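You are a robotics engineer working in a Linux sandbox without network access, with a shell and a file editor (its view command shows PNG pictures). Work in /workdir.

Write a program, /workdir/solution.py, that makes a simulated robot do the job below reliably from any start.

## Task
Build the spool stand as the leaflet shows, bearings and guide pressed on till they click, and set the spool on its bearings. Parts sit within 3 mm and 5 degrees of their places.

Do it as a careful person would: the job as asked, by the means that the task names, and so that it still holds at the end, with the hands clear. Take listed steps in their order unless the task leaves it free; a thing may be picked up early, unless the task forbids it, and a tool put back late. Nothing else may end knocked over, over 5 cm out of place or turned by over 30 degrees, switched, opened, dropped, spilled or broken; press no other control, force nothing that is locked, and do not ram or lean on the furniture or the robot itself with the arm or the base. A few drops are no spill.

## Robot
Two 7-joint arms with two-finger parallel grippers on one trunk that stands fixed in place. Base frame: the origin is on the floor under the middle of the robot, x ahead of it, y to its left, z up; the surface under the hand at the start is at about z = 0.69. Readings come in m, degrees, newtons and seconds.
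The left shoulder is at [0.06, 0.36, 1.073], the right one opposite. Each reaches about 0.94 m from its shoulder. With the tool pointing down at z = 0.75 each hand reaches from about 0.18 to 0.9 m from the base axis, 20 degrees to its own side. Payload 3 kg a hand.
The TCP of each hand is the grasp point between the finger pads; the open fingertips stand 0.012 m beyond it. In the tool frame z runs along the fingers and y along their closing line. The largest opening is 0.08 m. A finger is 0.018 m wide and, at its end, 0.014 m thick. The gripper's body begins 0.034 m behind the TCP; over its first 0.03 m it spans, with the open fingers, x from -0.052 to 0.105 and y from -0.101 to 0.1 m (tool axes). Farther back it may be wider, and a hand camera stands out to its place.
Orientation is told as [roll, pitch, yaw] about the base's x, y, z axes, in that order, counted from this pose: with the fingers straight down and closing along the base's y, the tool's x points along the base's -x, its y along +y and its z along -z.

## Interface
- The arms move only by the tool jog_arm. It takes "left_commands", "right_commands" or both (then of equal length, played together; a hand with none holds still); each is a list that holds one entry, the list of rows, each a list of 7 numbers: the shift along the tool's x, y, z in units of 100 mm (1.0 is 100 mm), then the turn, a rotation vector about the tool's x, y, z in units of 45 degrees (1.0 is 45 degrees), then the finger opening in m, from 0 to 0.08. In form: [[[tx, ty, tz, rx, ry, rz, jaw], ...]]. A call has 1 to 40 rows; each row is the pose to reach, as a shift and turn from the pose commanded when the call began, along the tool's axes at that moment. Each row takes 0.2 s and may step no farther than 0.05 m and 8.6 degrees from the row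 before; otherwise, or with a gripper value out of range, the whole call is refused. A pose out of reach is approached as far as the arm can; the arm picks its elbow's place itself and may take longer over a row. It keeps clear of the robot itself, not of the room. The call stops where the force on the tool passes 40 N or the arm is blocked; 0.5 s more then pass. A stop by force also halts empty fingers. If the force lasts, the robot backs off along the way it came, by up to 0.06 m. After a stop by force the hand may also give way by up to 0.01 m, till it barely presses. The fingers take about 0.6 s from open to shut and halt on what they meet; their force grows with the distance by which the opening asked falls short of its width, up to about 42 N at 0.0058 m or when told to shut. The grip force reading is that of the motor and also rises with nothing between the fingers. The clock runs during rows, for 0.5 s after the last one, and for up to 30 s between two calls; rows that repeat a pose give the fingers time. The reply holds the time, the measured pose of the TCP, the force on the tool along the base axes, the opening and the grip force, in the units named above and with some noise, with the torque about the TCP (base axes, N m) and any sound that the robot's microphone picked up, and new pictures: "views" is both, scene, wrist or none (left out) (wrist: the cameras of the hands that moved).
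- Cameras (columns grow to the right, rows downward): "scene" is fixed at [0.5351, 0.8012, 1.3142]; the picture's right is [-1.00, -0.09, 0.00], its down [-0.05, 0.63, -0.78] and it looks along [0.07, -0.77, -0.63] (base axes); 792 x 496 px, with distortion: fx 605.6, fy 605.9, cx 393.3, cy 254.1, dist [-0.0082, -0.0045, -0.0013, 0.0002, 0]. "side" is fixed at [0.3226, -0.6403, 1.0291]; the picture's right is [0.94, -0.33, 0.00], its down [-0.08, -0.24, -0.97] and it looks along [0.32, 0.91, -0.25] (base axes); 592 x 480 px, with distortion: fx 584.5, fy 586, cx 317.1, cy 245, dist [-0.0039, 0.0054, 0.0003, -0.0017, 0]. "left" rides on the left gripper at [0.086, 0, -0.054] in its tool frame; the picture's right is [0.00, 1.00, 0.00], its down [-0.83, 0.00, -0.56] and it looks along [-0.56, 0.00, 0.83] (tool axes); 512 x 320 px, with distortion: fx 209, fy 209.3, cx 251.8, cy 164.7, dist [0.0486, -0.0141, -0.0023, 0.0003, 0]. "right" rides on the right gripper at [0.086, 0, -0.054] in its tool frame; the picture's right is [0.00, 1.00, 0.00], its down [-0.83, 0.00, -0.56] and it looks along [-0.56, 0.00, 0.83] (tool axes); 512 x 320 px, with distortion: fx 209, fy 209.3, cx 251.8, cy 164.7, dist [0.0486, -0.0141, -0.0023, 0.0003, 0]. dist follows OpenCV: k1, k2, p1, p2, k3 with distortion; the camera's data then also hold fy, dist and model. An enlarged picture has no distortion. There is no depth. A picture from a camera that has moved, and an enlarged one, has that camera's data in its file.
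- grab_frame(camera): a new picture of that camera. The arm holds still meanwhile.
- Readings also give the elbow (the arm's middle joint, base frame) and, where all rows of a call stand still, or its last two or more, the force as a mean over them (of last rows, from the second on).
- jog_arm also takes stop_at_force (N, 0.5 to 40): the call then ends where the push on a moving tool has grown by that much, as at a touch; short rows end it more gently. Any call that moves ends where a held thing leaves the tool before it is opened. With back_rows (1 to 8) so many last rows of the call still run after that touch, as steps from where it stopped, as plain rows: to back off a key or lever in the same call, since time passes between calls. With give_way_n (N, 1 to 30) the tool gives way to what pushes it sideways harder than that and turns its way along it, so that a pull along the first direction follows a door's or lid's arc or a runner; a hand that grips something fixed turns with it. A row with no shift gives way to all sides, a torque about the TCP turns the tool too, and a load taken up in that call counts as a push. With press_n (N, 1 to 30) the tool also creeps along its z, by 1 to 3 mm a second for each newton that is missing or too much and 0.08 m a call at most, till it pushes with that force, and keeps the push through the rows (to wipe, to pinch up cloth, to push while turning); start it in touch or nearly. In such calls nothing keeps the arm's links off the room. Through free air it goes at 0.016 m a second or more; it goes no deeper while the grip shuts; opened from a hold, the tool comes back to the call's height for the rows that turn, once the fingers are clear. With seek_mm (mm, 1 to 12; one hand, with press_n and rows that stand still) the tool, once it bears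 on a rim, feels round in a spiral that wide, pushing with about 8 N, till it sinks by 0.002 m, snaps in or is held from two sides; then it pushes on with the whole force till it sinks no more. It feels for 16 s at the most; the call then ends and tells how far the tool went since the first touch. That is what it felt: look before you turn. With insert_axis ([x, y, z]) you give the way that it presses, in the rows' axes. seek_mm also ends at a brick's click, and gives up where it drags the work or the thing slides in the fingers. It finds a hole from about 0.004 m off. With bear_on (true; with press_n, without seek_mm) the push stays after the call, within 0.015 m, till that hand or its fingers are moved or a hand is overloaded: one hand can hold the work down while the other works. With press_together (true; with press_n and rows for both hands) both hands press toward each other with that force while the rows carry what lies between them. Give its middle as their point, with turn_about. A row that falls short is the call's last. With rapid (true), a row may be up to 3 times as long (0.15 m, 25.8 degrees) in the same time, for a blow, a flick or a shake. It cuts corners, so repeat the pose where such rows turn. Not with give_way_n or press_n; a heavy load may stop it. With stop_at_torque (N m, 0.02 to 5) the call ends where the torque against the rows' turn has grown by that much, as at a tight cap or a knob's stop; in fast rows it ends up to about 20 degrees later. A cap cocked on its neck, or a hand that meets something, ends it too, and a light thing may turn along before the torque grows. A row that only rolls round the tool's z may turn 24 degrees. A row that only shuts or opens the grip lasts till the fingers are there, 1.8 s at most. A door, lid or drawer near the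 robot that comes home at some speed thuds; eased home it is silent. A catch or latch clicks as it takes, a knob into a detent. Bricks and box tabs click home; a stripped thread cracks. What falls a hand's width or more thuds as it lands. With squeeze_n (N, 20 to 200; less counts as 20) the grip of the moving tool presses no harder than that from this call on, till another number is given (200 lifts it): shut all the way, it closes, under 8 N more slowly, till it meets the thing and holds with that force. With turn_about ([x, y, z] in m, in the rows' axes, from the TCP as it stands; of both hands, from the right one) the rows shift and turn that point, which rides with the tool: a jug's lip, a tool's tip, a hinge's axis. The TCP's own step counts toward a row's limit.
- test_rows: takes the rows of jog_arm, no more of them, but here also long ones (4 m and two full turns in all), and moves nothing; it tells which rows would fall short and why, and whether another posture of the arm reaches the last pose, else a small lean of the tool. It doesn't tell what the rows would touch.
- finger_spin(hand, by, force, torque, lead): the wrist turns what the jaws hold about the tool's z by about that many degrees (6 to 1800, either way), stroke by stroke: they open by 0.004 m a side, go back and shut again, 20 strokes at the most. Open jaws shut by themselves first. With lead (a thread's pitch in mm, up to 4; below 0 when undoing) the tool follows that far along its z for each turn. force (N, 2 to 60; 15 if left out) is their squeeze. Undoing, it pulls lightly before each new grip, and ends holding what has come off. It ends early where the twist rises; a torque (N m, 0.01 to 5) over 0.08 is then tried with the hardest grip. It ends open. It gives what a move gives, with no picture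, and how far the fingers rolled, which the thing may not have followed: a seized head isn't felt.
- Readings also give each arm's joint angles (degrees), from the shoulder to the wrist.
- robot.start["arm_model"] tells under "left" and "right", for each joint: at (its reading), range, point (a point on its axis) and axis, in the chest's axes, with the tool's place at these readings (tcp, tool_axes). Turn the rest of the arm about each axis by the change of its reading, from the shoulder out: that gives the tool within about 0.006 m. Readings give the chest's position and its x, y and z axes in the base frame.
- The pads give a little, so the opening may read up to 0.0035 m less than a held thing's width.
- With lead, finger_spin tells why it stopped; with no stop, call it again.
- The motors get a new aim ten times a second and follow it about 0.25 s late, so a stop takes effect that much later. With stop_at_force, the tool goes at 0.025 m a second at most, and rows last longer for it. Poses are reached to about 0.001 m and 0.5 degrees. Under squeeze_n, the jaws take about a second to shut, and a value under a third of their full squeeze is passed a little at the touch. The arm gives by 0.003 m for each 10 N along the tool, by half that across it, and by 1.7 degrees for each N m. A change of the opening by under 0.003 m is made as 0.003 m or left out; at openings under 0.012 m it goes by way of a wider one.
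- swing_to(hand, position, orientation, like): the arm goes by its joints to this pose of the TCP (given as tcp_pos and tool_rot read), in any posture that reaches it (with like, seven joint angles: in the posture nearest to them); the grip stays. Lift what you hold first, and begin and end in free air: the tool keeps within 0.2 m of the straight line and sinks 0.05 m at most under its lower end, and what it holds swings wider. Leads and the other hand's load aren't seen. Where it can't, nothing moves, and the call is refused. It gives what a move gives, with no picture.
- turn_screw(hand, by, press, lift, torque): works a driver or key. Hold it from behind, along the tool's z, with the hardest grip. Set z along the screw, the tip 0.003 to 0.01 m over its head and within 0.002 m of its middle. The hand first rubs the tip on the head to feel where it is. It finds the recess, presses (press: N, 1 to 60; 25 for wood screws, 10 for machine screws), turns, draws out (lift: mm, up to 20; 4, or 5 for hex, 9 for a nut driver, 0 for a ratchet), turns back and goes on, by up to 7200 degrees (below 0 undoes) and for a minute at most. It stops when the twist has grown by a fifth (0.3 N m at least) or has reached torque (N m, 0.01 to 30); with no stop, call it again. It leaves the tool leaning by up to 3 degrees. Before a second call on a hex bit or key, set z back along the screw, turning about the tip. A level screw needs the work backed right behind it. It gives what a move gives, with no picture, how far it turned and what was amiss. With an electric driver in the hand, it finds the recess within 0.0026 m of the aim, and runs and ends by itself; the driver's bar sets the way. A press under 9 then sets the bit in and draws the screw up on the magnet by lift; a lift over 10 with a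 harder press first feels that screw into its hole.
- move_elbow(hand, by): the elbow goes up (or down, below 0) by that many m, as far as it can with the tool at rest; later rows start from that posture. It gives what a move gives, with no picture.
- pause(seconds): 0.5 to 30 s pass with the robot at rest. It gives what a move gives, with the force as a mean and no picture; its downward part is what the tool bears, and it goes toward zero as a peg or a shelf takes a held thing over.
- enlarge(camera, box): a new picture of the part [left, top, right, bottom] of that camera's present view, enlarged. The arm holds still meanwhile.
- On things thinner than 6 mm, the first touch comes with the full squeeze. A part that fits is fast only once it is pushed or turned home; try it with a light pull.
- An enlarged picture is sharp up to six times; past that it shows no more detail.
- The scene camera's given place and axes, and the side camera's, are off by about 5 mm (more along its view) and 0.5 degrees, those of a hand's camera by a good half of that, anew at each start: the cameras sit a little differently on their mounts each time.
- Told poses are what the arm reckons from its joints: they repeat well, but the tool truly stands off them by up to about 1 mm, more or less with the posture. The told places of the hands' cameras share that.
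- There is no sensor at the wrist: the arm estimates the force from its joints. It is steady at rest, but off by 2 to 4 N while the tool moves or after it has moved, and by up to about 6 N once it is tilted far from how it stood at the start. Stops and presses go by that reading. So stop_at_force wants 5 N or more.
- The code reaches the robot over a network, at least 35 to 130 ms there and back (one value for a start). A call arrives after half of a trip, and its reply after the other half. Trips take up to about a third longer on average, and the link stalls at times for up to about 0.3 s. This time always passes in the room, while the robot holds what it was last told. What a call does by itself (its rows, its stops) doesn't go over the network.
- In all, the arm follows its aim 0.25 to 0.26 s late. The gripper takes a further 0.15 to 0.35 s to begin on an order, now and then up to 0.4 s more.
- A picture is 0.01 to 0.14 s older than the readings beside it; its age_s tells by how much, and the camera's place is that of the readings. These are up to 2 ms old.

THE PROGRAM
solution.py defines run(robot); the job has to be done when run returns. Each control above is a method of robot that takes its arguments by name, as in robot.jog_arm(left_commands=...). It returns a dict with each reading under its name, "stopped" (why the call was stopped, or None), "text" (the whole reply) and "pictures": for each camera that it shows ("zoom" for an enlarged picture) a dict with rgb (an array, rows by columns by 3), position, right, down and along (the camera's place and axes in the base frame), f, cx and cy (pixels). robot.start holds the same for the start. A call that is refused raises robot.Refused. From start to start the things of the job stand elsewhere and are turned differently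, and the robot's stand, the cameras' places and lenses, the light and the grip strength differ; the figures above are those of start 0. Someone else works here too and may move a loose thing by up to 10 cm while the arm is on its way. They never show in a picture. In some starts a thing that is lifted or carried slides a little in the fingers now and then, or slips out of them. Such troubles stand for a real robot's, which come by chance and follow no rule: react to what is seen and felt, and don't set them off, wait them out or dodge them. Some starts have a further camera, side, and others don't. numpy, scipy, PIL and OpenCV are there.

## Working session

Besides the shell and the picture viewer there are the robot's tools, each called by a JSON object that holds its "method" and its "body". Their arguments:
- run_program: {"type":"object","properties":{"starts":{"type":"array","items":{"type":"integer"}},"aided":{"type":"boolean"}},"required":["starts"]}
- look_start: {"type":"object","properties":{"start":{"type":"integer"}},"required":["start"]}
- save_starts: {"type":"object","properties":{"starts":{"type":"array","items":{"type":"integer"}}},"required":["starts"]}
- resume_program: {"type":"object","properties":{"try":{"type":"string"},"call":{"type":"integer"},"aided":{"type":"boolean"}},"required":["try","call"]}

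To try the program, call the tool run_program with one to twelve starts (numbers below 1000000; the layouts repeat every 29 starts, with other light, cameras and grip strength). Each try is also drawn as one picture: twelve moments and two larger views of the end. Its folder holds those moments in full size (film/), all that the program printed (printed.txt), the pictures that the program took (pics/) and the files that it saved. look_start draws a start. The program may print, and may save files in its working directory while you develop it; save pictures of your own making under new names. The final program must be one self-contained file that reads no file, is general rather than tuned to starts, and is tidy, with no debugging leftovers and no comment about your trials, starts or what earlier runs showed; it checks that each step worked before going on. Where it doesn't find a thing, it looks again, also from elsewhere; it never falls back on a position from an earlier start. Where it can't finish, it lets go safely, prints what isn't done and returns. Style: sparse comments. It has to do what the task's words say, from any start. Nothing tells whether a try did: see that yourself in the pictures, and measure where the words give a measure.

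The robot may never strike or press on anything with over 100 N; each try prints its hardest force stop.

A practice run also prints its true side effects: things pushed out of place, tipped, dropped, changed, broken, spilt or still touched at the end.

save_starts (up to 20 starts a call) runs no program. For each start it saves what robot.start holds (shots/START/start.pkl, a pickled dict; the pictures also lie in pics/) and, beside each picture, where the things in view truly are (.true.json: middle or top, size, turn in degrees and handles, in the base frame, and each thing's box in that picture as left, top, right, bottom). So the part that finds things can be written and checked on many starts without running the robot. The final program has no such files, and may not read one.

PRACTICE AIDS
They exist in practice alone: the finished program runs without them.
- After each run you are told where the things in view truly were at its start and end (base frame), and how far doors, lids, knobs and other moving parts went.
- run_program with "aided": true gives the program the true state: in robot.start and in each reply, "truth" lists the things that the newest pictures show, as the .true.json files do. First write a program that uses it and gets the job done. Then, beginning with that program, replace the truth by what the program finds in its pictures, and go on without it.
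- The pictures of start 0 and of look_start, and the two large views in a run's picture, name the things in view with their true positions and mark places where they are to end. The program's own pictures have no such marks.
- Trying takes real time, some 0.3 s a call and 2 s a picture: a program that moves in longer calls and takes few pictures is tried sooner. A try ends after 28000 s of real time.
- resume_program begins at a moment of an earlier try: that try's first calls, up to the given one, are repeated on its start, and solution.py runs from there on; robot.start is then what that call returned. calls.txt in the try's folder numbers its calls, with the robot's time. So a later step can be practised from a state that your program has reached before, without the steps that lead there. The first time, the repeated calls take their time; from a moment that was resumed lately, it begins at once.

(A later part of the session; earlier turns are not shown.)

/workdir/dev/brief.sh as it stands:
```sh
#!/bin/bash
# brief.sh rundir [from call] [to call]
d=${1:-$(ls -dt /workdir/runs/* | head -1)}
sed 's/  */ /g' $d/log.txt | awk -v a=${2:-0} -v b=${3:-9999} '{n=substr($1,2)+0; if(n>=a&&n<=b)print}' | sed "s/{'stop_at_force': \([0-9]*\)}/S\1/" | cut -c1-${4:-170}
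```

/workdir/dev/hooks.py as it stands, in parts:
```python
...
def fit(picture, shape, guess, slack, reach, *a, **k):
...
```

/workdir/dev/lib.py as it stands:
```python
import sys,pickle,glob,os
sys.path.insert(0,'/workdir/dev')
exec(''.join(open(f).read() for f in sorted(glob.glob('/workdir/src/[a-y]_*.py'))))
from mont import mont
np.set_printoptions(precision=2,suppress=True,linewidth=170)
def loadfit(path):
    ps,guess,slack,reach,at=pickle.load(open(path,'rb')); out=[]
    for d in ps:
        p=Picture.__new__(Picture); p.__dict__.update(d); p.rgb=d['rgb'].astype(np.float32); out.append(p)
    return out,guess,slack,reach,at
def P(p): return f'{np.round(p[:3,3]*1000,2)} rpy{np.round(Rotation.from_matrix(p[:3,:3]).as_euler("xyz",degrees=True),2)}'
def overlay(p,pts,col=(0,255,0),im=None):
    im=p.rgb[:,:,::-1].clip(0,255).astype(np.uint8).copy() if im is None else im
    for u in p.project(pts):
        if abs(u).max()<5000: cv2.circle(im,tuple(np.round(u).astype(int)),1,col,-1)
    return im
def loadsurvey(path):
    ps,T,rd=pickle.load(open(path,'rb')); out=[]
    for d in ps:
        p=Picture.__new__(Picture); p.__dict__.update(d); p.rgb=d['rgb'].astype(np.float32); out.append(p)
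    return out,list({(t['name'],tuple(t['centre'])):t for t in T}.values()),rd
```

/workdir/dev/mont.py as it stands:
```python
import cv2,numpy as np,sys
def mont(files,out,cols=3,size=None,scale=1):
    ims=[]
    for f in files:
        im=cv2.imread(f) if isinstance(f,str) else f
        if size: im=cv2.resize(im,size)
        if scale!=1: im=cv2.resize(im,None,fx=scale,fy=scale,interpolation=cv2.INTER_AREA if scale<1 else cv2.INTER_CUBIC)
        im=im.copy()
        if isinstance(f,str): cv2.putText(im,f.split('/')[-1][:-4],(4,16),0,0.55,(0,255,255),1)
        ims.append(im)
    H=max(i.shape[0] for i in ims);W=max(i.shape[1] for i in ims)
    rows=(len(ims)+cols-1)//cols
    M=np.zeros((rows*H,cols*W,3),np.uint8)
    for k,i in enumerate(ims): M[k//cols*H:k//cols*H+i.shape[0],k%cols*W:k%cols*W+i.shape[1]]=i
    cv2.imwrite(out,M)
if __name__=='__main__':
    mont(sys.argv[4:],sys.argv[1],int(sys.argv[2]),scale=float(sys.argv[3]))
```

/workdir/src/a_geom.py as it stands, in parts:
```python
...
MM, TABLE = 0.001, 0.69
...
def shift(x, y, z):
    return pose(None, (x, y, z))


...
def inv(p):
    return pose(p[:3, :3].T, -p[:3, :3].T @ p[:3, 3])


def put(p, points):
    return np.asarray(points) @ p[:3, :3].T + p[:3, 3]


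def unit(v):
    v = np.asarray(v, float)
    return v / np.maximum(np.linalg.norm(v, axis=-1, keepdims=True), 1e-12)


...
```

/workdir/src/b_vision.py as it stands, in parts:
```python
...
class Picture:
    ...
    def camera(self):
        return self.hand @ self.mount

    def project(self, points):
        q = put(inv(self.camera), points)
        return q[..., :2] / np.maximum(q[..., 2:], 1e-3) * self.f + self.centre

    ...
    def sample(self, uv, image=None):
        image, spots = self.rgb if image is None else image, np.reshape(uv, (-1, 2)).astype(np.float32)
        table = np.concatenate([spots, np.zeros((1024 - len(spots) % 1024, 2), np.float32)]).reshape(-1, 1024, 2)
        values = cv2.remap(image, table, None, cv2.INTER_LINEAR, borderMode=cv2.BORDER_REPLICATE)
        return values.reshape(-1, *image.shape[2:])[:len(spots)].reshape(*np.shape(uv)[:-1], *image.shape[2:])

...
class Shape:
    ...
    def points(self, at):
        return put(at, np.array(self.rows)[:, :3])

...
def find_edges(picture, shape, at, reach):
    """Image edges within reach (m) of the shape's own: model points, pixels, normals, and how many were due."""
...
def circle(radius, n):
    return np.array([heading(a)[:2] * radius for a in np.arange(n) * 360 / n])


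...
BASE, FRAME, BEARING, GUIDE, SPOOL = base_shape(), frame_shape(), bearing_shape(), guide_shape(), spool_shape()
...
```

```bash
cd /workdir; dev/brief.sh runs/023_start1 108 | grep -v -E 'fit[0-9]+ (purple|blue share 0.8[45])' | head -150 | cut -c1-150
```

```text
[108] jog l t=236.7 [594. 314.6 752.5] [ 0.2 0. 68.5] F [ 0.8 1.4 -0.7] w 0.08 q [ -4 127 68] 
[109] fit62 orange share 0.88 [606.25 309.27 693.96] rpy[-0.02 -0.2 68.34] moved [-0.72 -2.15 -0.04] [-0.02 -0.2 -0.07]
[109] << bearing_gaps [-0.59, -0.28]
[109] >> pick left frame 0.036 
[110] jog l t=237.8 [594. 314.5 752.5] [ 0.2 0. 68.5] F [ 0.7 1.5 -0.9] w 0.08 q [ -4 127 68] 
[111] jog l t=240.0 [595.7 312.7 738. ] [ 0.2 0. 68.1] F [ 0.7 0.4 -0.2] w 0.0365 q [ -3 126 68] 
[112] fit63 orange share 0.90 [606.23 309.16 693.93] rpy[-0.05 -0.12 68.37] moved [-0.12 -0.02 -0.07] [-0.05 -0.12 0.03]
[113] jog l t=241.2 [595.4 312.9 730.1] [ 0.2 0. 68.1] F [0.2 0.9 0.7] w 0.0365 q [ -3 125 68] 
[113] >> lower left 
[114] jog l t=243.4 [597.1 312.5 703.5] [-0.2 0.1 68.5] F [0.8 0.2 0.4] w 0.0365 q [ -3 123 67] S10 
[114] << lower [0.0]
[115] jog l t=245.0 [597. 312.5 703.5] [-0.2 0.1 68.5] F [0.9 0.2 0.3] w 0.0192 q [ -3 123 67] 
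[116] jog l t=247.1 [596.5 312.7 733.6] [-0.2 0.1 68.4] F [ 1.6 0.9 -2. ] w 0.0192 q [ -3 125 68] 
[117] jog l t=253.5 [693.1 245.5 835.9] [-12.1 -39.3 -82.3] F [ 0.1 3.4 -0.8] w 0.0188 q [ 49 100 -90] 
[118] jog l t=255.4 [700. 239.8 840.2] [ 0. -45.2 -99.9] F [ 0.3 2.4 -0.4] w 0.0188 q [ 53 98 -103] 
[118] >> hand_over left right 0.03 0.036
[118] >> see_load left
[119] fit64 orange share 0.92 [688.43 231.91 830.62] rpy[ -0.13 -45.3 -99.8 ] moved [-0.21 -0.29 -4.14] [-0.28 -0.03 0.16]
[120] jog r t=256.4 [ 420.2 -479.9 1019.3] [ 0.1 0.2 -0.1] F [-0.1 -0.2 -0.1] w 0.08 q [-13 153 -12] 
[121] jog r t=265.2 [676.2 134.3 929.7] [ 44.8 0.2 -10. ] F [-0.3 1.2 0.6] w 0.0296 q [12 87 0] 
[122] jog r t=266.9 [681.9 169. 894.6] [44.7 0.2 -9.9] F [-0.9 1. 1.1] w 0.0296 q [11 78 3] 
[123] jog r t=269.5 [686.3 196.7 865.9] [ 44.8 0.2 -10. ] F [-0.5 1.2 0.6] w 0.0296 q [11 70 5] S10 
[124] jog r t=271.1 [686.4 196.7 866. ] [44.9 0.2 -9.9] F [-0.8 1.5 1.2] w 0.0078 q [11 70 5] 
[125] jog l t=272.7 [699.9 240.3 840.2] [ 0. -45.3 -99.9] F [1.2 3.1 0.8] w 0.0359 q [ 53 98 -103] 
[126] jog l t=274.6 [710.6 303.7 904.2] [ 0. -45.3 -99.9] F [2.1 2.1 0.9] w 0.0359 q [ 55 95 -104] 
[127] jog r t=278.2 [689.7 182.9 874.7] [ 0.4 -45. 79.8] F [-1. 2.6 -0.1] w 0.0078 q [ 24 74 -78] 
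[127] >> hand_over right left 0.03 0.03
[127] >> see_load right
[128] fit65 orange share 0.75 [695.04 215.38 838.34] rpy[ 88.5 -46.7 -99.46] moved [0.81 1.43 0.25] [-0.96 0.25 1.9 ]
[129] jog l t=280.1 [705.4 269.5 868.2] [ -1.2 -46.9 -99.5] F [0.3 2.7 2.4] w 0.0298 q [ 54 96 -104] 
[130] jog l t=282.8 [700.3 241.3 841.5] [ -1.2 -46.9 -99.5] F [1.4 3.9 3. ] w 0.0298 q [ 53 97 -104] S10 
[131] jog l t=284.4 [700.3 241.3 841.5] [ -1.1 -46.9 -99.5] F [1.3 3.8 2.9] w 0.0078 q [ 53 97 -104] 
[132] jog r t=286.0 [690.2 182.8 874.5] [ 0.5 -45. 79.7] F [-0.9 1.9 1.2] w 0.0298 q [ 24 74 -78] 
[133] jog r t=287.8 [679.1 120.1 938.1] [ 0.5 -45. 79.6] F [ 0.7 1.4 -0.3] w 0.0298 q [ 28 90 -82] 
[134] jog r t=296.1 [ 419.7 -479.4 1018.8] [0.3 0.2 0. ] F [ 1.8 -1.1 1.6] w 0.0298 q [ 1 153 -19] 
[134] >> insert 4
[135] jog l t=302.5 [668.2 227.3 771.7] [ 0.6 1.6 57.6] F [ 0.6 0.7 -0.5] w 0.0078 q [ -1 108 67] 
[136] jog l t=303.9 [667.1 227. 743.7] [ 0.2 0.1 64. ] F [ 0.1 0.8 -0.3] w 0.0078 q [ -3 107 73] 
[136] >> see_load left
[137] fit66 orange share 0.77 [673.48 240.23 721.91] rpy[90.43 0.31 63.93] moved [-1.03 -0.22 -0.38] [ 0.43 -0.06 -0.11]
[138] fit67 blue share 0.99 [704.2 239.37 705.81] rpy[ 0.13 -0.1 63.86] moved [-0.17 0.72 -0.19] [ 0.13 -0.1 -0. ]
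[139] jog l t=305.9 [664.4 230.1 736.6] [-12.3 -4. 64.9] F [0.8 1.1 0.4] w 0.0078 q [ -3 116 73] 
[140] jog l t=309.4 [659.8 227.2 730.5] [-12.4 -4. 65. ] F [ 3.8 2.8 -0.3] w 0.0078 q [ -3 117 73] 
[141] jog l t=312.8 [664.6 225.8 721.7] [-0.3 -0.3 64.2] F [ 1.1 0. -0.1] w 0.0078 q [ -3 107 73] 
[141] >> lower left 8 0.001
[142] jog l t=314.2 [665.3 226.1 720.8] [-0.2 -0.6 64.2] F [-0.3 0.2 1.9] w 0.0078 q [ -4 107 73] S8 
[142] << lower [1.09]
[143] jog l t=315.6 [664.7 226.7 719.7] [-0.2 -0.1 64.2] F [0. 0.4 0.2] w 0.0217 q [ -3 107 72] 
[144] jog l t=317.5 [664.9 227.1 765.2] [-0.2 -0.1 64.2] F [ 0.9 0.2 -2.2] w 0.0217 q [ -4 109 73] 
[145] >> press 0 15 base
[146] jog l t=318.5 [664.9 226.9 765.2] [-0.2 -0.1 64.2] F [ 1. 0.2 -2.2] w 0.0217 q [ -4 109 73] 
[147] jog l t=320.6 [672.2 240.1 758.7] [-0.2 -0.1 64.2] F [ 0.7 0.1 -0.7] w 0.0 q [ -4 108 71] 
[148] jog l t=322.2 [672. 240. 739.5] [-0.2 -0.1 64.2] F [-0.2 0.2 0.2] w 0.0 q [ -4 107 71] 
[148] >> lower left 15 0.001
[149] jog l t=326.7 [672. 240.1 728.3] [-0.2 -0.1 64.2] F [-0.4 0.6 1.6] w 0.0 q [ -4 106 71] S15 stopped in row 19 (left hand): touch
[149] << lower [10.3]
[150] jog l t=328.1 [671.4 239.7 757.4] [ 0.1 0.2 64.2] F [ 0.4 1.3 -1. ] w 0.0 q [ -4 108 71] 
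[150] << press [0.3]
[150] >> build_side -1
[150] >> place_base
[150] >> park frame
[150] >> bearing_gaps frame
[151] jog l t=329.1 [671.5 239.7 757.4] [ 0.1 0.2 64.2] F [ 0.2 1.3 -1. ] w 0.0 q [ -4 108 71] 
[152] jog l t=333.7 [734.1 462.2 752.5] [ 0.4 -0.2 104.7] F [ 0.2 0.1 -1.4] w 0.08 q [-13 91 86] 
[153] fit69 orange share 0.94 [745.17 466. 693.86] rpy[ -0.02 -0.17 104.61] moved [ 0.78 -0.97 -0.14] [-0.02 -0.17 -0.03]
[153] << bearing_gaps [None, None]
[153] >> fetch_bearing
[153] >> pick left bearing 0.04 
[154] jog l t=335.1 [734.1 462.4 777. ] [ 0.5 -0.1 104.7] F [ 0.3 1.3 -1.8] w 0.08 q [-14 93 86] 
[155] jog l t=341.9 [560.4 55.3 739. ] [ 0.2 0.3 49.4] F [-1.1 1.3 1.1] w 0.0401 q [ 0 115 79] 
[156] fit70 None share 0.80 [560.88 58.07 709.32] rpy[ -0.24 0.07 -86. ] moved [ 0.33 -0.14 0.32] [-0.24 0.07 0. ]
[157] jog l t=343.2 [561.3 57.1 731. ] [ 0.2 0.3 49.3] F [ 0.6 -0.1 0.5] w 0.0401 q [ 0 115 79] 
[157] >> lower left 
[158] jog l t=345.1 [561.1 57.5 713.2] [ 0.2 0.3 49.3] F [1.4 0.7 0.7] w 0.0401 q [ 0 114 79] S10 
[158] << lower [-0.3]
[159] jog l t=346.7 [561. 57.5 713.1] [ 0.2 0.3 49.3] F [1. 0.6 0.6] w 0.0213 q [ 0 114 79] 
[160] jog l t=348.7 [561.2 57.5 743.5] [ 0.2 0.3 49.3] F [ 0.2 0.5 -1.4] w 0.0213 q [ 0 116 79] 
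[160] >> set_bearing frame 
[160] >> see_load left
[161] fit71 None share 0.90 [562. 58.6 739.16] rpy[ -0.37 1. 139.35] moved [0.03 0.72 0.46] [-0.32 1.1 0. ]
[162] jog l t=354.8 [727.8 416.7 728.1] [ 1.2 0.7 74.7] F [0.4 1. 0.2] w 0.0213 q [-7 93 63] 
[162] >> see_load left
[163] fit72 None share 0.88 [727.97 418.06 723.73] rpy[ 0.03 0.11 164.73] moved [0.01 0.22 0.1 ] [ 0. 0.09 -0. ]
[164] fit73 orange share 0.97 [745.12 466.04 694.06] rpy[ 0.07 -0.15 104.7 ] moved [0.05 0.05 0.06] [ 0.07 -0.15 0.09]
[165] jog l t=356.6 [728.1 417.5 719.8] [ 1.2 0.7 74.7] F [-1.4 1. -0.3] w 0.0213 q [-7 92 63] 
[165] >> lower left 8 0.001
[166] jog l t=359.0 [728. 416.7 711.6] [ 1.6 1. 74.7] F [0.3 1.8 0.1] w 0.0213 q [-7 91 63] S8 
[166] << lower [-1.27]
[167] jog l t=360.7 [727.9 416.7 711.6] [ 1.6 1. 74.7] F [0.1 1.7 0.3] w 0.0342 q [-7 91 63] 
[168] jog l t=361.9 [728.1 416.9 726.9] [ 1.6 1. 74.7] F [ 0.6 0.3 -1.5] w 0.0342 q [-7 92 63] 
[168] >> press 0.012 34 frame
[169] jog l t=362.8 [727.9 417. 733.7] [ 1.6 1. 74.7] F [ 0.4 0.9 -2. ] w 0.0342 q [-8 93 63] 
[170] jog l t=365.4 [727.8 418.2 747.6] [-0.1 0.2 60.3] F [ 1.3 0.7 -1.2] w 0.0122 q [-5 95 50] 
[171] jog l t=367.0 [728.5 418.1 729. ] [-0.1 0.2 60.3] F [-0.3 -0.6 -0.5] w 0.0122 q [-5 94 50] 
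[171] >> lower left 34 0.001
[172] jog l t=373.6 [731.9 418.8 718.5] [-0.3 -0.1 60.4] F [-0.2 1. 3.7] w 0.0123 q [-5 92 50] HEARD {'heard': 'snap'} S34 heard: snap | stopped in ro
[172] << lower [17.6]
[173] jog l t=375.2 [727.5 418.3 747.4] [-0.1 0.2 59.8] F [ 0.9 0.6 -0.8] w 0.0122 q [-5 95 50] 
[173] << press [0.0]
[173] >> fetch_bearing
[173] >> pick left bearing 0.04 
[174] jog l t=376.4 [727.9 418.8 777.7] [-0.2 0.2 59.9] F [ 0.4 0.7 -0.3] w 0.0122 q [-6 97 50] 
[175] jog l t=383.7 [591.8 74.1 777.8] [ -5.3 -10.5 -98.7] F [0.1 1.5 0.6] w 0.0403 q [ 34 111 -62] 
[176] jog l t=386.3 [563.6 4.1 738.1] [ 0.1 -14. -130.9] F [0.1 0.4 1.3] w 0.0403 q [ 37 105 -84] 
[177] fit74 None share 0.98 [564.41 5.2 708.81] rpy[ -0.15 0.06 -86. ] moved [ 0.08 -0.19 -0.19] [-0.15 0.06 -0. ]
[178] jog l t=387.6 [564.9 6.6 729.6] [ 0.1 -13.9 -130.9] F [0. 1. 1.] w 0.0403 q [ 37 105 -84] 
[178] >> lower left 
[179] jog l t=389.4 [564.3 6.5 712. ] [ 0.1 -14. -130.9] F [0.5 2. 1.4] w 0.0403 q [ 35 104 -84] S10 
[179] << lower [-1.26]
[180] jog l t=391.0 [564.9 6.6 712.2] [ 0.1 -14. -130.9] F [0.3 1.7 1.1] w 0.0213 q [ 35 104 -84] 
[181] jog l t=393.0 [564.7 6.7 742.4] [ 0.1 -14. -130.9] F [ 0.3 0.6 -1.3] w 0.0213 q [ 37 106 -84] 
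[181] >> set_bearing frame 
[181] >> see_load left
[182] fit75 None share 0.86 [563.46 5.18 739.66] rpy[ 0.12 0.71 -40.9 ] moved [0.22 0.47 0.11] [ 0.14 0.64 -0. ]
[183] jog l t=400.5 [708.2 500.5 727.5] [ 1. -14.1 -45.8] F [-0.3 1.6 0.3] w 0.0213 q [ 20 102 -58] 
[183] >> see_load left
[184] fit76 None share 0.73 [712.25 496.35 723.58] rpy[-1.65 -0.83 44.43] moved [-0.13 -4.19 -1.53] [-1.68 -0.58 0. ]
[185] fit77 orange share 0.79 [747.08 464.74 693.89] rpy[ 0.07 0.15 104.34] moved [-1.75 -1.57 -0.11] [ 0.07 0.15 -0.36]
[186] jog l t=402.3 [705.7 502.5 720.7] [ 0.1 -12.6 -45.7] F [0.7 1.2 0.3] w 0.0213 q [ 19 101 -58] 
[186] >> lower left 8 0.001
[187] jog l t=404.8 [705.7 502.8 717.3] [ 0.1 -12.6 -45.7] F [0.8 1.9 0.7] w 0.0213 q [ 19 101 -58] S8 stopped in row 10 (left hand): touch
[187] << lower [4.71]
[188] jog l t=406.3 [705.7 502.5 728.4] [ 0.1 -12.6 -45.7] F [ 0.6 1.6 -1.8] w 0.0213 q [ 19 101 -58] 
[188] >> see_load left
[189] fit78 None share 0.72 [709.87 498.12 724.19] rpy[-0.61 0.03 44.37] moved [-0.01 -1.48 -0.56] [-0.49 -0.1 0. ]
[190] fit79 orange share 0.89 [747.58 465.02 694. ] rpy[ 0.07 0.1 104.37] moved [ 0.15 -0.55 0. ] [0.07 0.1 0.03]
[191] jog l t=408.1 [705.6 503. 720.4] [ 0.3 -12.1 -45.7] F [0.2 1.4 0.9] w 0.0213 q [ 19 101 -57] 
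[191] >> lower left 8 0.001
[192] jog l t=410.6 [706.6 503.3 717. ] [ 0.4 -12.3 -45.8] F [0.1 0.7 0.7] w 0.0213 q [ 19 100 -57] S8 stopped in row 9 (left hand): touch
[192] << lower [4.22]
[193] jog l t=412.0 [706.7 503.3 717. ] [ 0.4 -12.3 -45.8] F [0.3 0.7 0.6] w 0.0342 q [ 19 100 -57] 
[194] jog l t=413.2 [706.8 503.1 731.7] [ 0.4 -12.3 -45.8] F [ 0.3 1.8 -1.2] w 0.0342 q [ 19 101 -57] 
[194] >> press 0.012 34 frame
[195] jog l t=414.1 [706.6 503.2 733.7] [ 0.4 -12.3 -45.8] F [ 0.9 1.3 -1.5] w 0.0342 q [ 19 102 -57] 
[196] jog l t=416.5 [710.5 498.8 748.5] [ 0.2 -0.3 -60. ] F [ 0.5 0.6 -1.1] w 0.0122 q [ 14 96 -61] 
[197] jog l t=418.1 [710.8 498.9 729.6] [ 0.2 -0.3 -60. ] F [0.6 0.8 1.4] w 0.0122 q [ 13 95 -60] 
[197] >> lower left 34 0.001
[198] jog l t=424.8 [714.4 500.3 719.7] [ 0.5 0.3 -59.9] F [-0.2 0.5 4.8] w 0.0122 q [ 13 93 -60] S34 stopped in row 30 (left hand): touch
[198] << lower [18.8]
[199] jog l t=426.2 [709.4 498.2 746.8] [ -0.1 -0.2 -59.9] F [-0.1 0.8 -1.8] w 0.0122 q [ 14 96 -61] 
[199] << press [1.2]
[199] >> bearing_gaps frame
[200] jog l t=427.0 [709.5 498.3 746.7] [ -0.1 -0.2 -59.9] F [-0.1 1. -1.7] w 0.0122 q [ 14 96 -61] 
[201] jog l t=429.9 [737.9 462.9 754. ] [ -0.2 0. -75.6] F [-0.3 2.1 -0.8] w 0.08 q [ 17 90 -71] 
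[202] fit80 orange share 0.72 [750.13 475.92 693.45] rpy[ -0.01 0.26 103.07] moved [ 9.93 -5.18 -0.55] [-0.01 0.26 -1.3 ]
[202] << bearing_gaps [-0.14, None]
[202] >> fetch_bearing
[202] !! fetch_bearing no loose bearing is in sight
[202] !! build_side no loose bearing is in sight
[202] >> recover
```

```bash
cd /workdir/runs/023_start1; python3 ../../dev/mont.py /workdir/pics/a.png 3 1 fit075_0.jpg fit076_0.jpg fit077_0.jpg fit078_0.jpg fit079_0.jpg fit080_0.jpg; cd /workdir; dev/brief.sh runs/023_start1 41 108| grep -v -E 'jog|fit[0-9]+ (purple|blue|orange)' | cut -c1-150 | head -60; dev/brief.sh runs/023_start1 202 | grep -E 'ROOM|!!' ; grep ROOM runs/023_start1/log.txt | tail -1
```

```text
[41] ROOM spool[ 763 -165]-19 cradle[ 763 -165]-19 leaflet[920 16]6 base[718 218]62 frame[744 465]105 frame[603 310]69 guide[568 -52]-88 bearing[556 1
[44] >> lower left 6 0.001
[45] << lower [3.96]
[47] >> look_round
[53] ROOM spool[ 763 -163]-18 cradle[ 763 -163]-18 leaflet[916 76]4 base[704 240]64 frame[744 465]104 frame[603 310]69 guide[568 -48]-86 bearing[557 1
[53] >> bearing_gaps frame
[55] << bearing_gaps [None, None]
[55] >> fetch_bearing
[55] >> pick left bearing 0.04 
[55] !! pick the left hand has no room there
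[55] !! fetch_bearing the left hand has no room there
[55] !! build_side the left hand has no room there
[55] >> recover
[58] >> look_round
[64] ROOM spool[ 762 -162]-17 cradle[ 762 -162]-17 leaflet[920 12]7 base[705 239]64 frame[744 465]105 frame[603 311]69 guide[568 -48]-86 bearing[553 1
[64] >> build_side 1
[64] >> place_base
[64] >> park frame
[64] >> park frame
[64] >> bearing_gaps frame
[66] << bearing_gaps [None, None]
[66] >> fetch_bearing
[66] >> pick left bearing 0.04 
[69] fit54 None share 0.82 [554.2 163.82 709.26] rpy[ -0.19 0.11 -86. ] moved [ 0.37 -0.13 0.26] [-0.19 0.11 -0. ]
[70] >> lower left 
[71] << lower [-0.4]
[73] >> set_bearing frame 
[73] >> see_load left
[74] fit55 None share 0.53 [556.71 167.6 736.27] rpy[ -9.65 -0.08 139.24] moved [-0.02 -3.82 -2.69] [-9.66 -0.04 -0. ]
[75] >> see_load left
[76] fit56 None share 0.86 [563.08 279.21 727.31] rpy[ 8.96 -1.04 -171.21] moved [0.09 4.42 5.01] [ 9.07 -1.03 0. ]
[78] >> lower left 8 0.001
[79] << lower [0.62]
[81] >> press 0.012 34 frame
[84] >> lower left 34 0.001
[85] << lower [17.5]
[86] << press [-0.1]
[86] >> fetch_bearing
[86] >> pick left bearing 0.04 
[89] fit58 None share 0.77 [557.47 110.53 709.79] rpy[ -0.57 0.4 -86. ] moved [ 0.76 -0.59 0.79] [-0.57 0.4 -0. ]
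[90] >> lower left 
[91] << lower [0.9]
[93] >> set_bearing frame 
[93] >> see_load left
[94] fit59 None share 0.58 [557.68 112.14 738.42] rpy[ -3.79 0.18 153.79] moved [ 0.13 0.04 -0.23] [-3.74 0.19 0. ]
[95] >> see_load left
[96] fit60 None share 0.87 [593.4 361.34 726.4 ] rpy[ 2.94 -1.72 -171.66] moved [-0.15 3.37 2.92] [ 3.27 -1.52 0. ]
[98] >> lower left 8 0.001
[99] << lower [1.17]
[101] >> press 0.012 34 frame
[104] >> lower left 34 0.001
[105] << lower [17.4]
[106] << press [-0.2]
[106] >> bearing_gaps frame
[202] !! fetch_bearing no loose bearing is in sight
[202] !! build_side no loose bearing is in sight
[212] ROOM spool[ 763 -163]-18 cradle[ 763 -163]-18 leaflet[916 56]5 base[703 238]64 frame[749 477]105 guide[568 -44]-86 bearing[553 166]-86 bearing[556 113]-86 bearing[5
[214] !! pick the left hand has no room there
[214] !! fetch_bearing the left hand has no room there
[214] !! build_side the left hand has no room there
[212] ROOM spool[ 763 -163]-18 cradle[ 763 -163]-18 leaflet[916  56]5 base[703 238]64 frame[749 477]105 guide[568 -44]-86 bearing[553 166]-86 bearing[556 113]-86 bearing[560  60]-86 bearing[564   7]-86 board[560  60]-86 bearing[ 700 -128]0 bearing[ 696 -148]0
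```

View /workdir/pics/a.png

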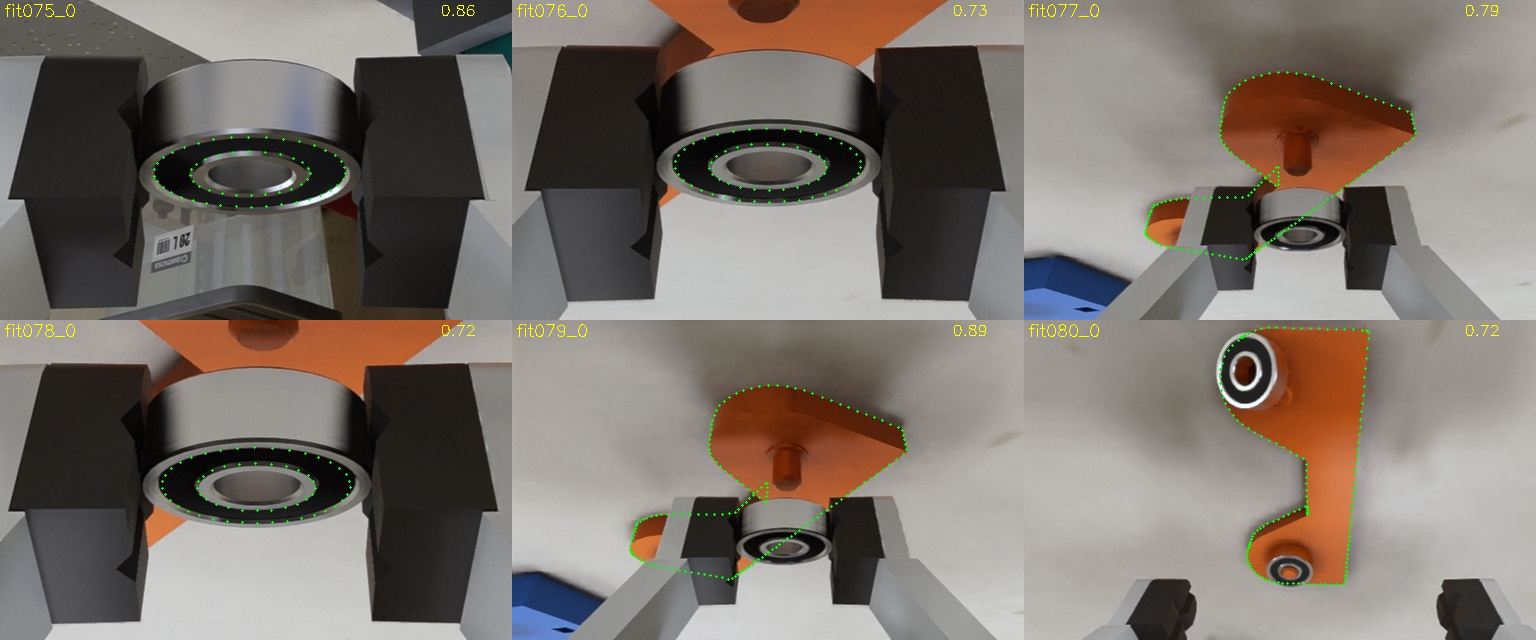

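```bash
cd /workdir/dev; cat > t_x.py <<'E'
from lib import *
for k in (55,56,59,60,71,72,75,76,78):
    (p,),guess,slack,reach,at=loadfit(f'../runs/023_start1/fit{k:03d}.pkl')
    print(k,'f',round(p.f),'guess',P(inv(p.hand)@guess)[:24],'fit',P(inv(p.hand)@at), 'hidden',p.hidden.mean().round(2))
    ray=unit(at[:3,3]-p.camera[:3,3]); out=[]
    for d in range(-6,7,2):
        a,s=fit(p,BEARING,shift(*ray*d*MM)@at,slack,reach); out.append(f'{((a[:3,3]-at[:3,3])@ray)*1000:.1f}/{s:.2f}')
    print('    ',*out)
E
python3 t_x.py
```

```text
55 f 840 guess [-0.52 -0.09  4.44] rpy[ fit [-4.35 -0.1   7.11] rpy[170.14   0.14  90.  ] hidden 0.6
     -0.1/0.55 0.6/0.57 0.8/0.57 1.1/0.53 1.3/0.51 1.9/0.47 2.2/0.44
56 f 834 guess [-5.69 -0.1   8.66] rpy[ fit [-0.47 -0.02  4.48] rpy[179.21   1.16  89.88] hidden 0.61
     -1.6/0.90 -1.1/0.88 -1.0/0.88 -0.8/0.88 -0.7/0.88 -0.6/0.88 -0.5/0.88
59 f 854 guess [-1.68  0.02  5.75] rpy[ fit [-1.65  0.15  5.98] rpy[176.16  -0.29  90.01] hidden 0.59
     -0.0/0.48 3.5/0.44 3.9/0.44 4.2/0.45 4.4/0.44 4.8/0.43 4.9/0.43
60 f 840 guess [-4.95  0.14  8.21] rpy[ fit [-1.39 -0.    5.52] rpy[179.43   1.23  89.96] hidden 0.6
     -0.7/0.86 -0.6/0.86 -0.5/0.86 -0.4/0.86 -0.3/0.86 -0.1/0.86 -0.1/0.87
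71 f 847 guess [-2.09  0.06  4.79] rpy[ fit [-1.37  0.09  4.33] rpy[179.38  -1.3   90.01] hidden 0.61
     -3.3/0.68 -0.3/0.90 -0.1/0.90 0.0/0.90 0.1/0.90 0.2/0.90 0.3/0.90
72 f 854 guess [-1.63  0.08  4.46] rpy[ fit [-1.41  0.1   4.36] rpy[179.38  -1.38  90.02] hidden 0.62
     -0.5/0.88 -0.3/0.88 -0.2/0.88 -0.0/0.88 0.1/0.88 0.2/0.88 0.3/0.88
75 f 960 guess [-1.66 -0.16  3.35] rpy[ fit [-1.24  0.06  3.14] rpy[-165.85   -0.71   89.82] hidden 0.63
     -0.4/0.90 -0.3/0.90 -0.1/0.86 -0.0/0.86 0.1/0.84 0.2/0.82 0.3/0.82
76 f 969 guess [-0.98  0.07  2.71] rpy[ fit [-4.67 -0.08  5.22] rpy[-167.54   -0.15   89.95] hidden 0.64
     -0.6/0.76 0.2/0.73 0.4/0.73 1.3/0.73 1.5/0.73 1.9/0.73 1.9/0.70
78 f 986 guess [-3.67 -0.08  4.57] rpy[ fit [-4.99 -0.09  5.43] rpy[-168.03   -0.06   89.99] hidden 0.63
     -0.3/0.73 -0.1/0.73 -0.1/0.72 0.3/0.72 0.4/0.72 0.8/0.70 1.3/0.72
```

```bash
cd /workdir/dev; cat > t_x.py <<'E'
from lib import *
ims=[]
for k in (55,56,59,60,71,72,75,76,78):
    (p,),guess,slack,reach,at=loadfit(f'../runs/023_start1/fit{k:03d}.pkl')
    p.hidden[:]=0
    a,s=fit(p,BEARING,guess,slack,reach)
    print(k,'fit',P(inv(p.hand)@a),round(s,2))
    e=find_edges(p,BEARING,a,0.0006); c=p.project(a[:3,3]).astype(int); Z=2
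    im=cv2.resize(p.rgb[:,:,::-1].clip(0,255).astype(np.uint8),None,fx=Z,fy=Z,interpolation=cv2.INTER_CUBIC)
    for u in p.project(BEARING.points(a)): cv2.circle(im,tuple(np.round((u+.5)*Z-.5).astype(int)),1,(0,255,0),-1)
    for u in e[1]: cv2.circle(im,tuple(np.round((u+.5)*Z-.5).astype(int)),1,(0,0,255),-1)
    ims.append(im[(c[1]-70)*Z:(c[1]+60)*Z,(c[0]-125)*Z:(c[0]+125)*Z])
mont(ims,'/workdir/pics/a.png',3)
E
python3 t_x.py
```

```text
55 fit [ 0.16 -0.03  4.05] rpy[179.68   1.2   89.99] 0.9
56 fit [ 0.06 -0.03  4.11] rpy[179.56   1.24  89.88] 0.9
59 fit [-0.72  0.09  5.37] rpy[176.88   0.11  89.99] 0.72
60 fit [-1.04 -0.    5.28] rpy[179.65   1.27  89.96] 0.88
71 fit [-1.08  0.09  4.13] rpy[179.57  -1.31  90.01] 0.92
72 fit [-1.    0.11  4.08] rpy[179.64  -1.39  90.01] 0.88
75 fit [-1.06  0.06  3.03] rpy[-165.84   -0.67   89.83] 0.87
76 fit [-2.21 -0.01  3.61] rpy[-166.62   -0.37   89.9 ] 0.68
78 fit [-3.12 -0.14  4.2 ] rpy[-167.01    0.43   90.1 ] 0.72
```

View /workdir/pics/a.png

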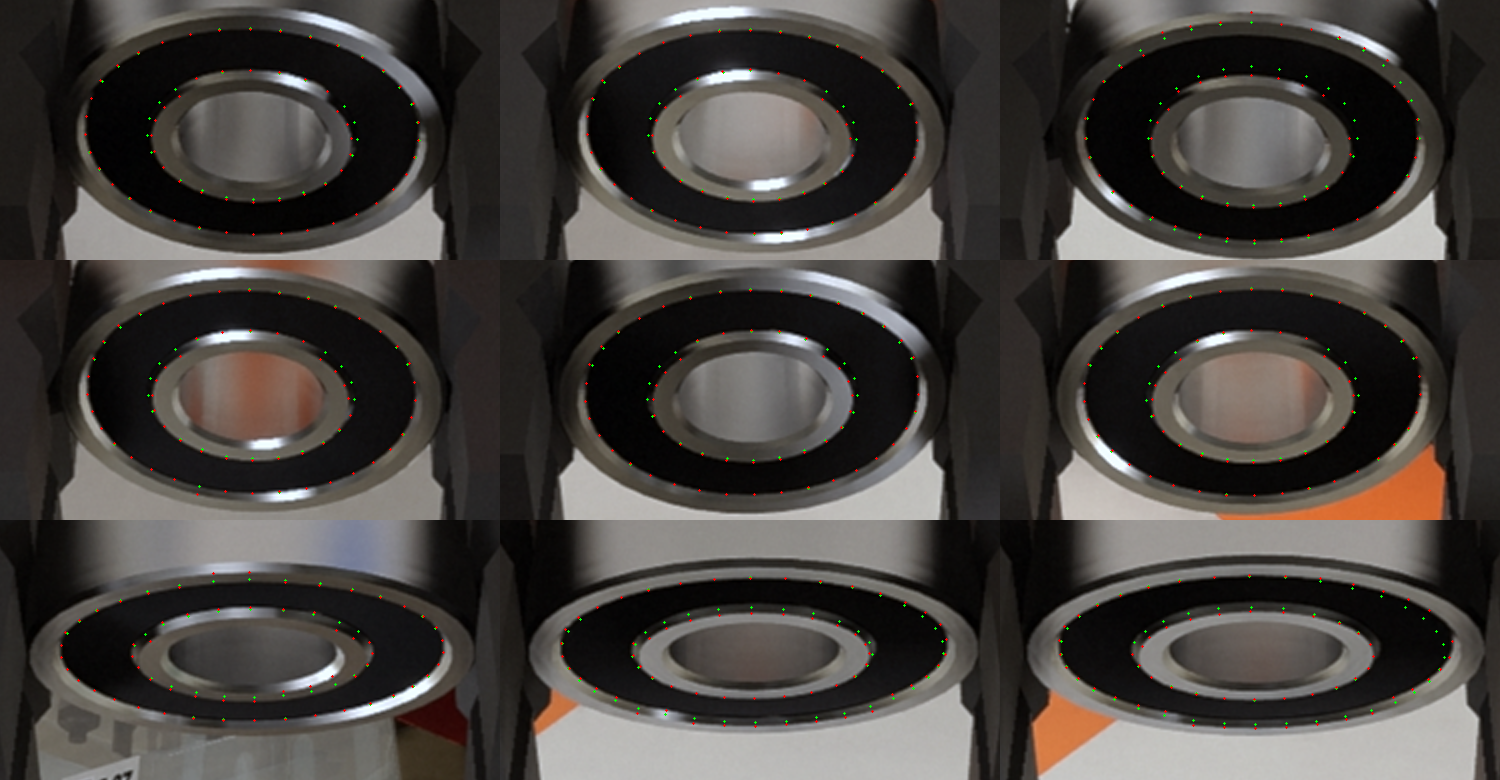

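```bash
cd /workdir/dev; cat > t_x.py <<'E'
from lib import *
import copy
def dull(p,at,q):
    p=copy.copy(p); ring=np.concatenate([np.c_[circle(r,24),np.zeros(24)] for r in (0.005,0.0101)])
    cap=np.percentile(p.sample(p.project(put(at,ring))).mean(-1),q)
    p.rgb=np.minimum(p.rgb,cap).astype(np.float32); return p
for k in (55,56,59,60,71,72,75,76,78):
    (p,),guess,slack,reach,at=loadfit(f'../runs/023_start1/fit{k:03d}.pkl')
    p.hidden[:]=0; out=[]
    for q in (15,30,50):
        a,s=fit(dull(p,guess,q),BEARING,guess,slack,reach); h=inv(p.hand)@a
        out.append(f'{h[:3,3]*1000} {np.degrees(np.arcsin(h[0,2])):.1f} {s:.2f} |')
    print(k,*out)
E
python3 t_x.py
```

```text
55 [-0.43 -0.06  4.47] 0.5 0.92 | [-0.35 -0.06  4.42] 0.6 0.90 | [-0.31 -0.06  4.39] 0.6 0.90 |
56 [-0.29 -0.03  4.37] 0.6 0.88 | [-0.21 -0.03  4.31] 0.6 0.87 | [-0.07 -0.03  4.21] 0.5 0.90 |
59 [-1.59 -0.05  5.7 ] 0.6 0.90 | [-1.51 -0.05  5.64] 0.6 0.90 | [-1.5  -0.05  5.63] 0.6 0.90 |
60 [-1.37  0.01  5.52] 0.5 0.90 | [-1.28  0.01  5.46] 0.5 0.88 | [-1.25  0.01  5.43] 0.5 0.88 |
71 [-1.67  0.04  4.54] 0.5 0.88 | [-1.64  0.04  4.52] 0.6 0.90 | [-1.6   0.05  4.48] 0.6 0.90 |
72 [-1.5   0.09  4.44] 0.6 0.88 | [-1.38  0.09  4.36] 0.6 0.88 | [-1.31  0.09  4.3 ] 0.6 0.88 |
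75 [-1.3   0.06  3.18] -14.4 0.88 | [-1.27  0.06  3.17] -14.4 0.88 | [-1.26  0.06  3.16] -14.3 0.88 |
76 [-1.43  0.07  3.19] -14.3 0.82 | [-1.66  0.06  3.27] -13.8 0.73 | [-2.6  -0.05  3.86] -13.3 0.77 |
78 [-2.98 -0.08  4.1 ] -12.8 0.73 | [-3.15 -0.12  4.22] -13.0 0.73 | [-3.15 -0.14  4.22] -13.0 0.73 |
```

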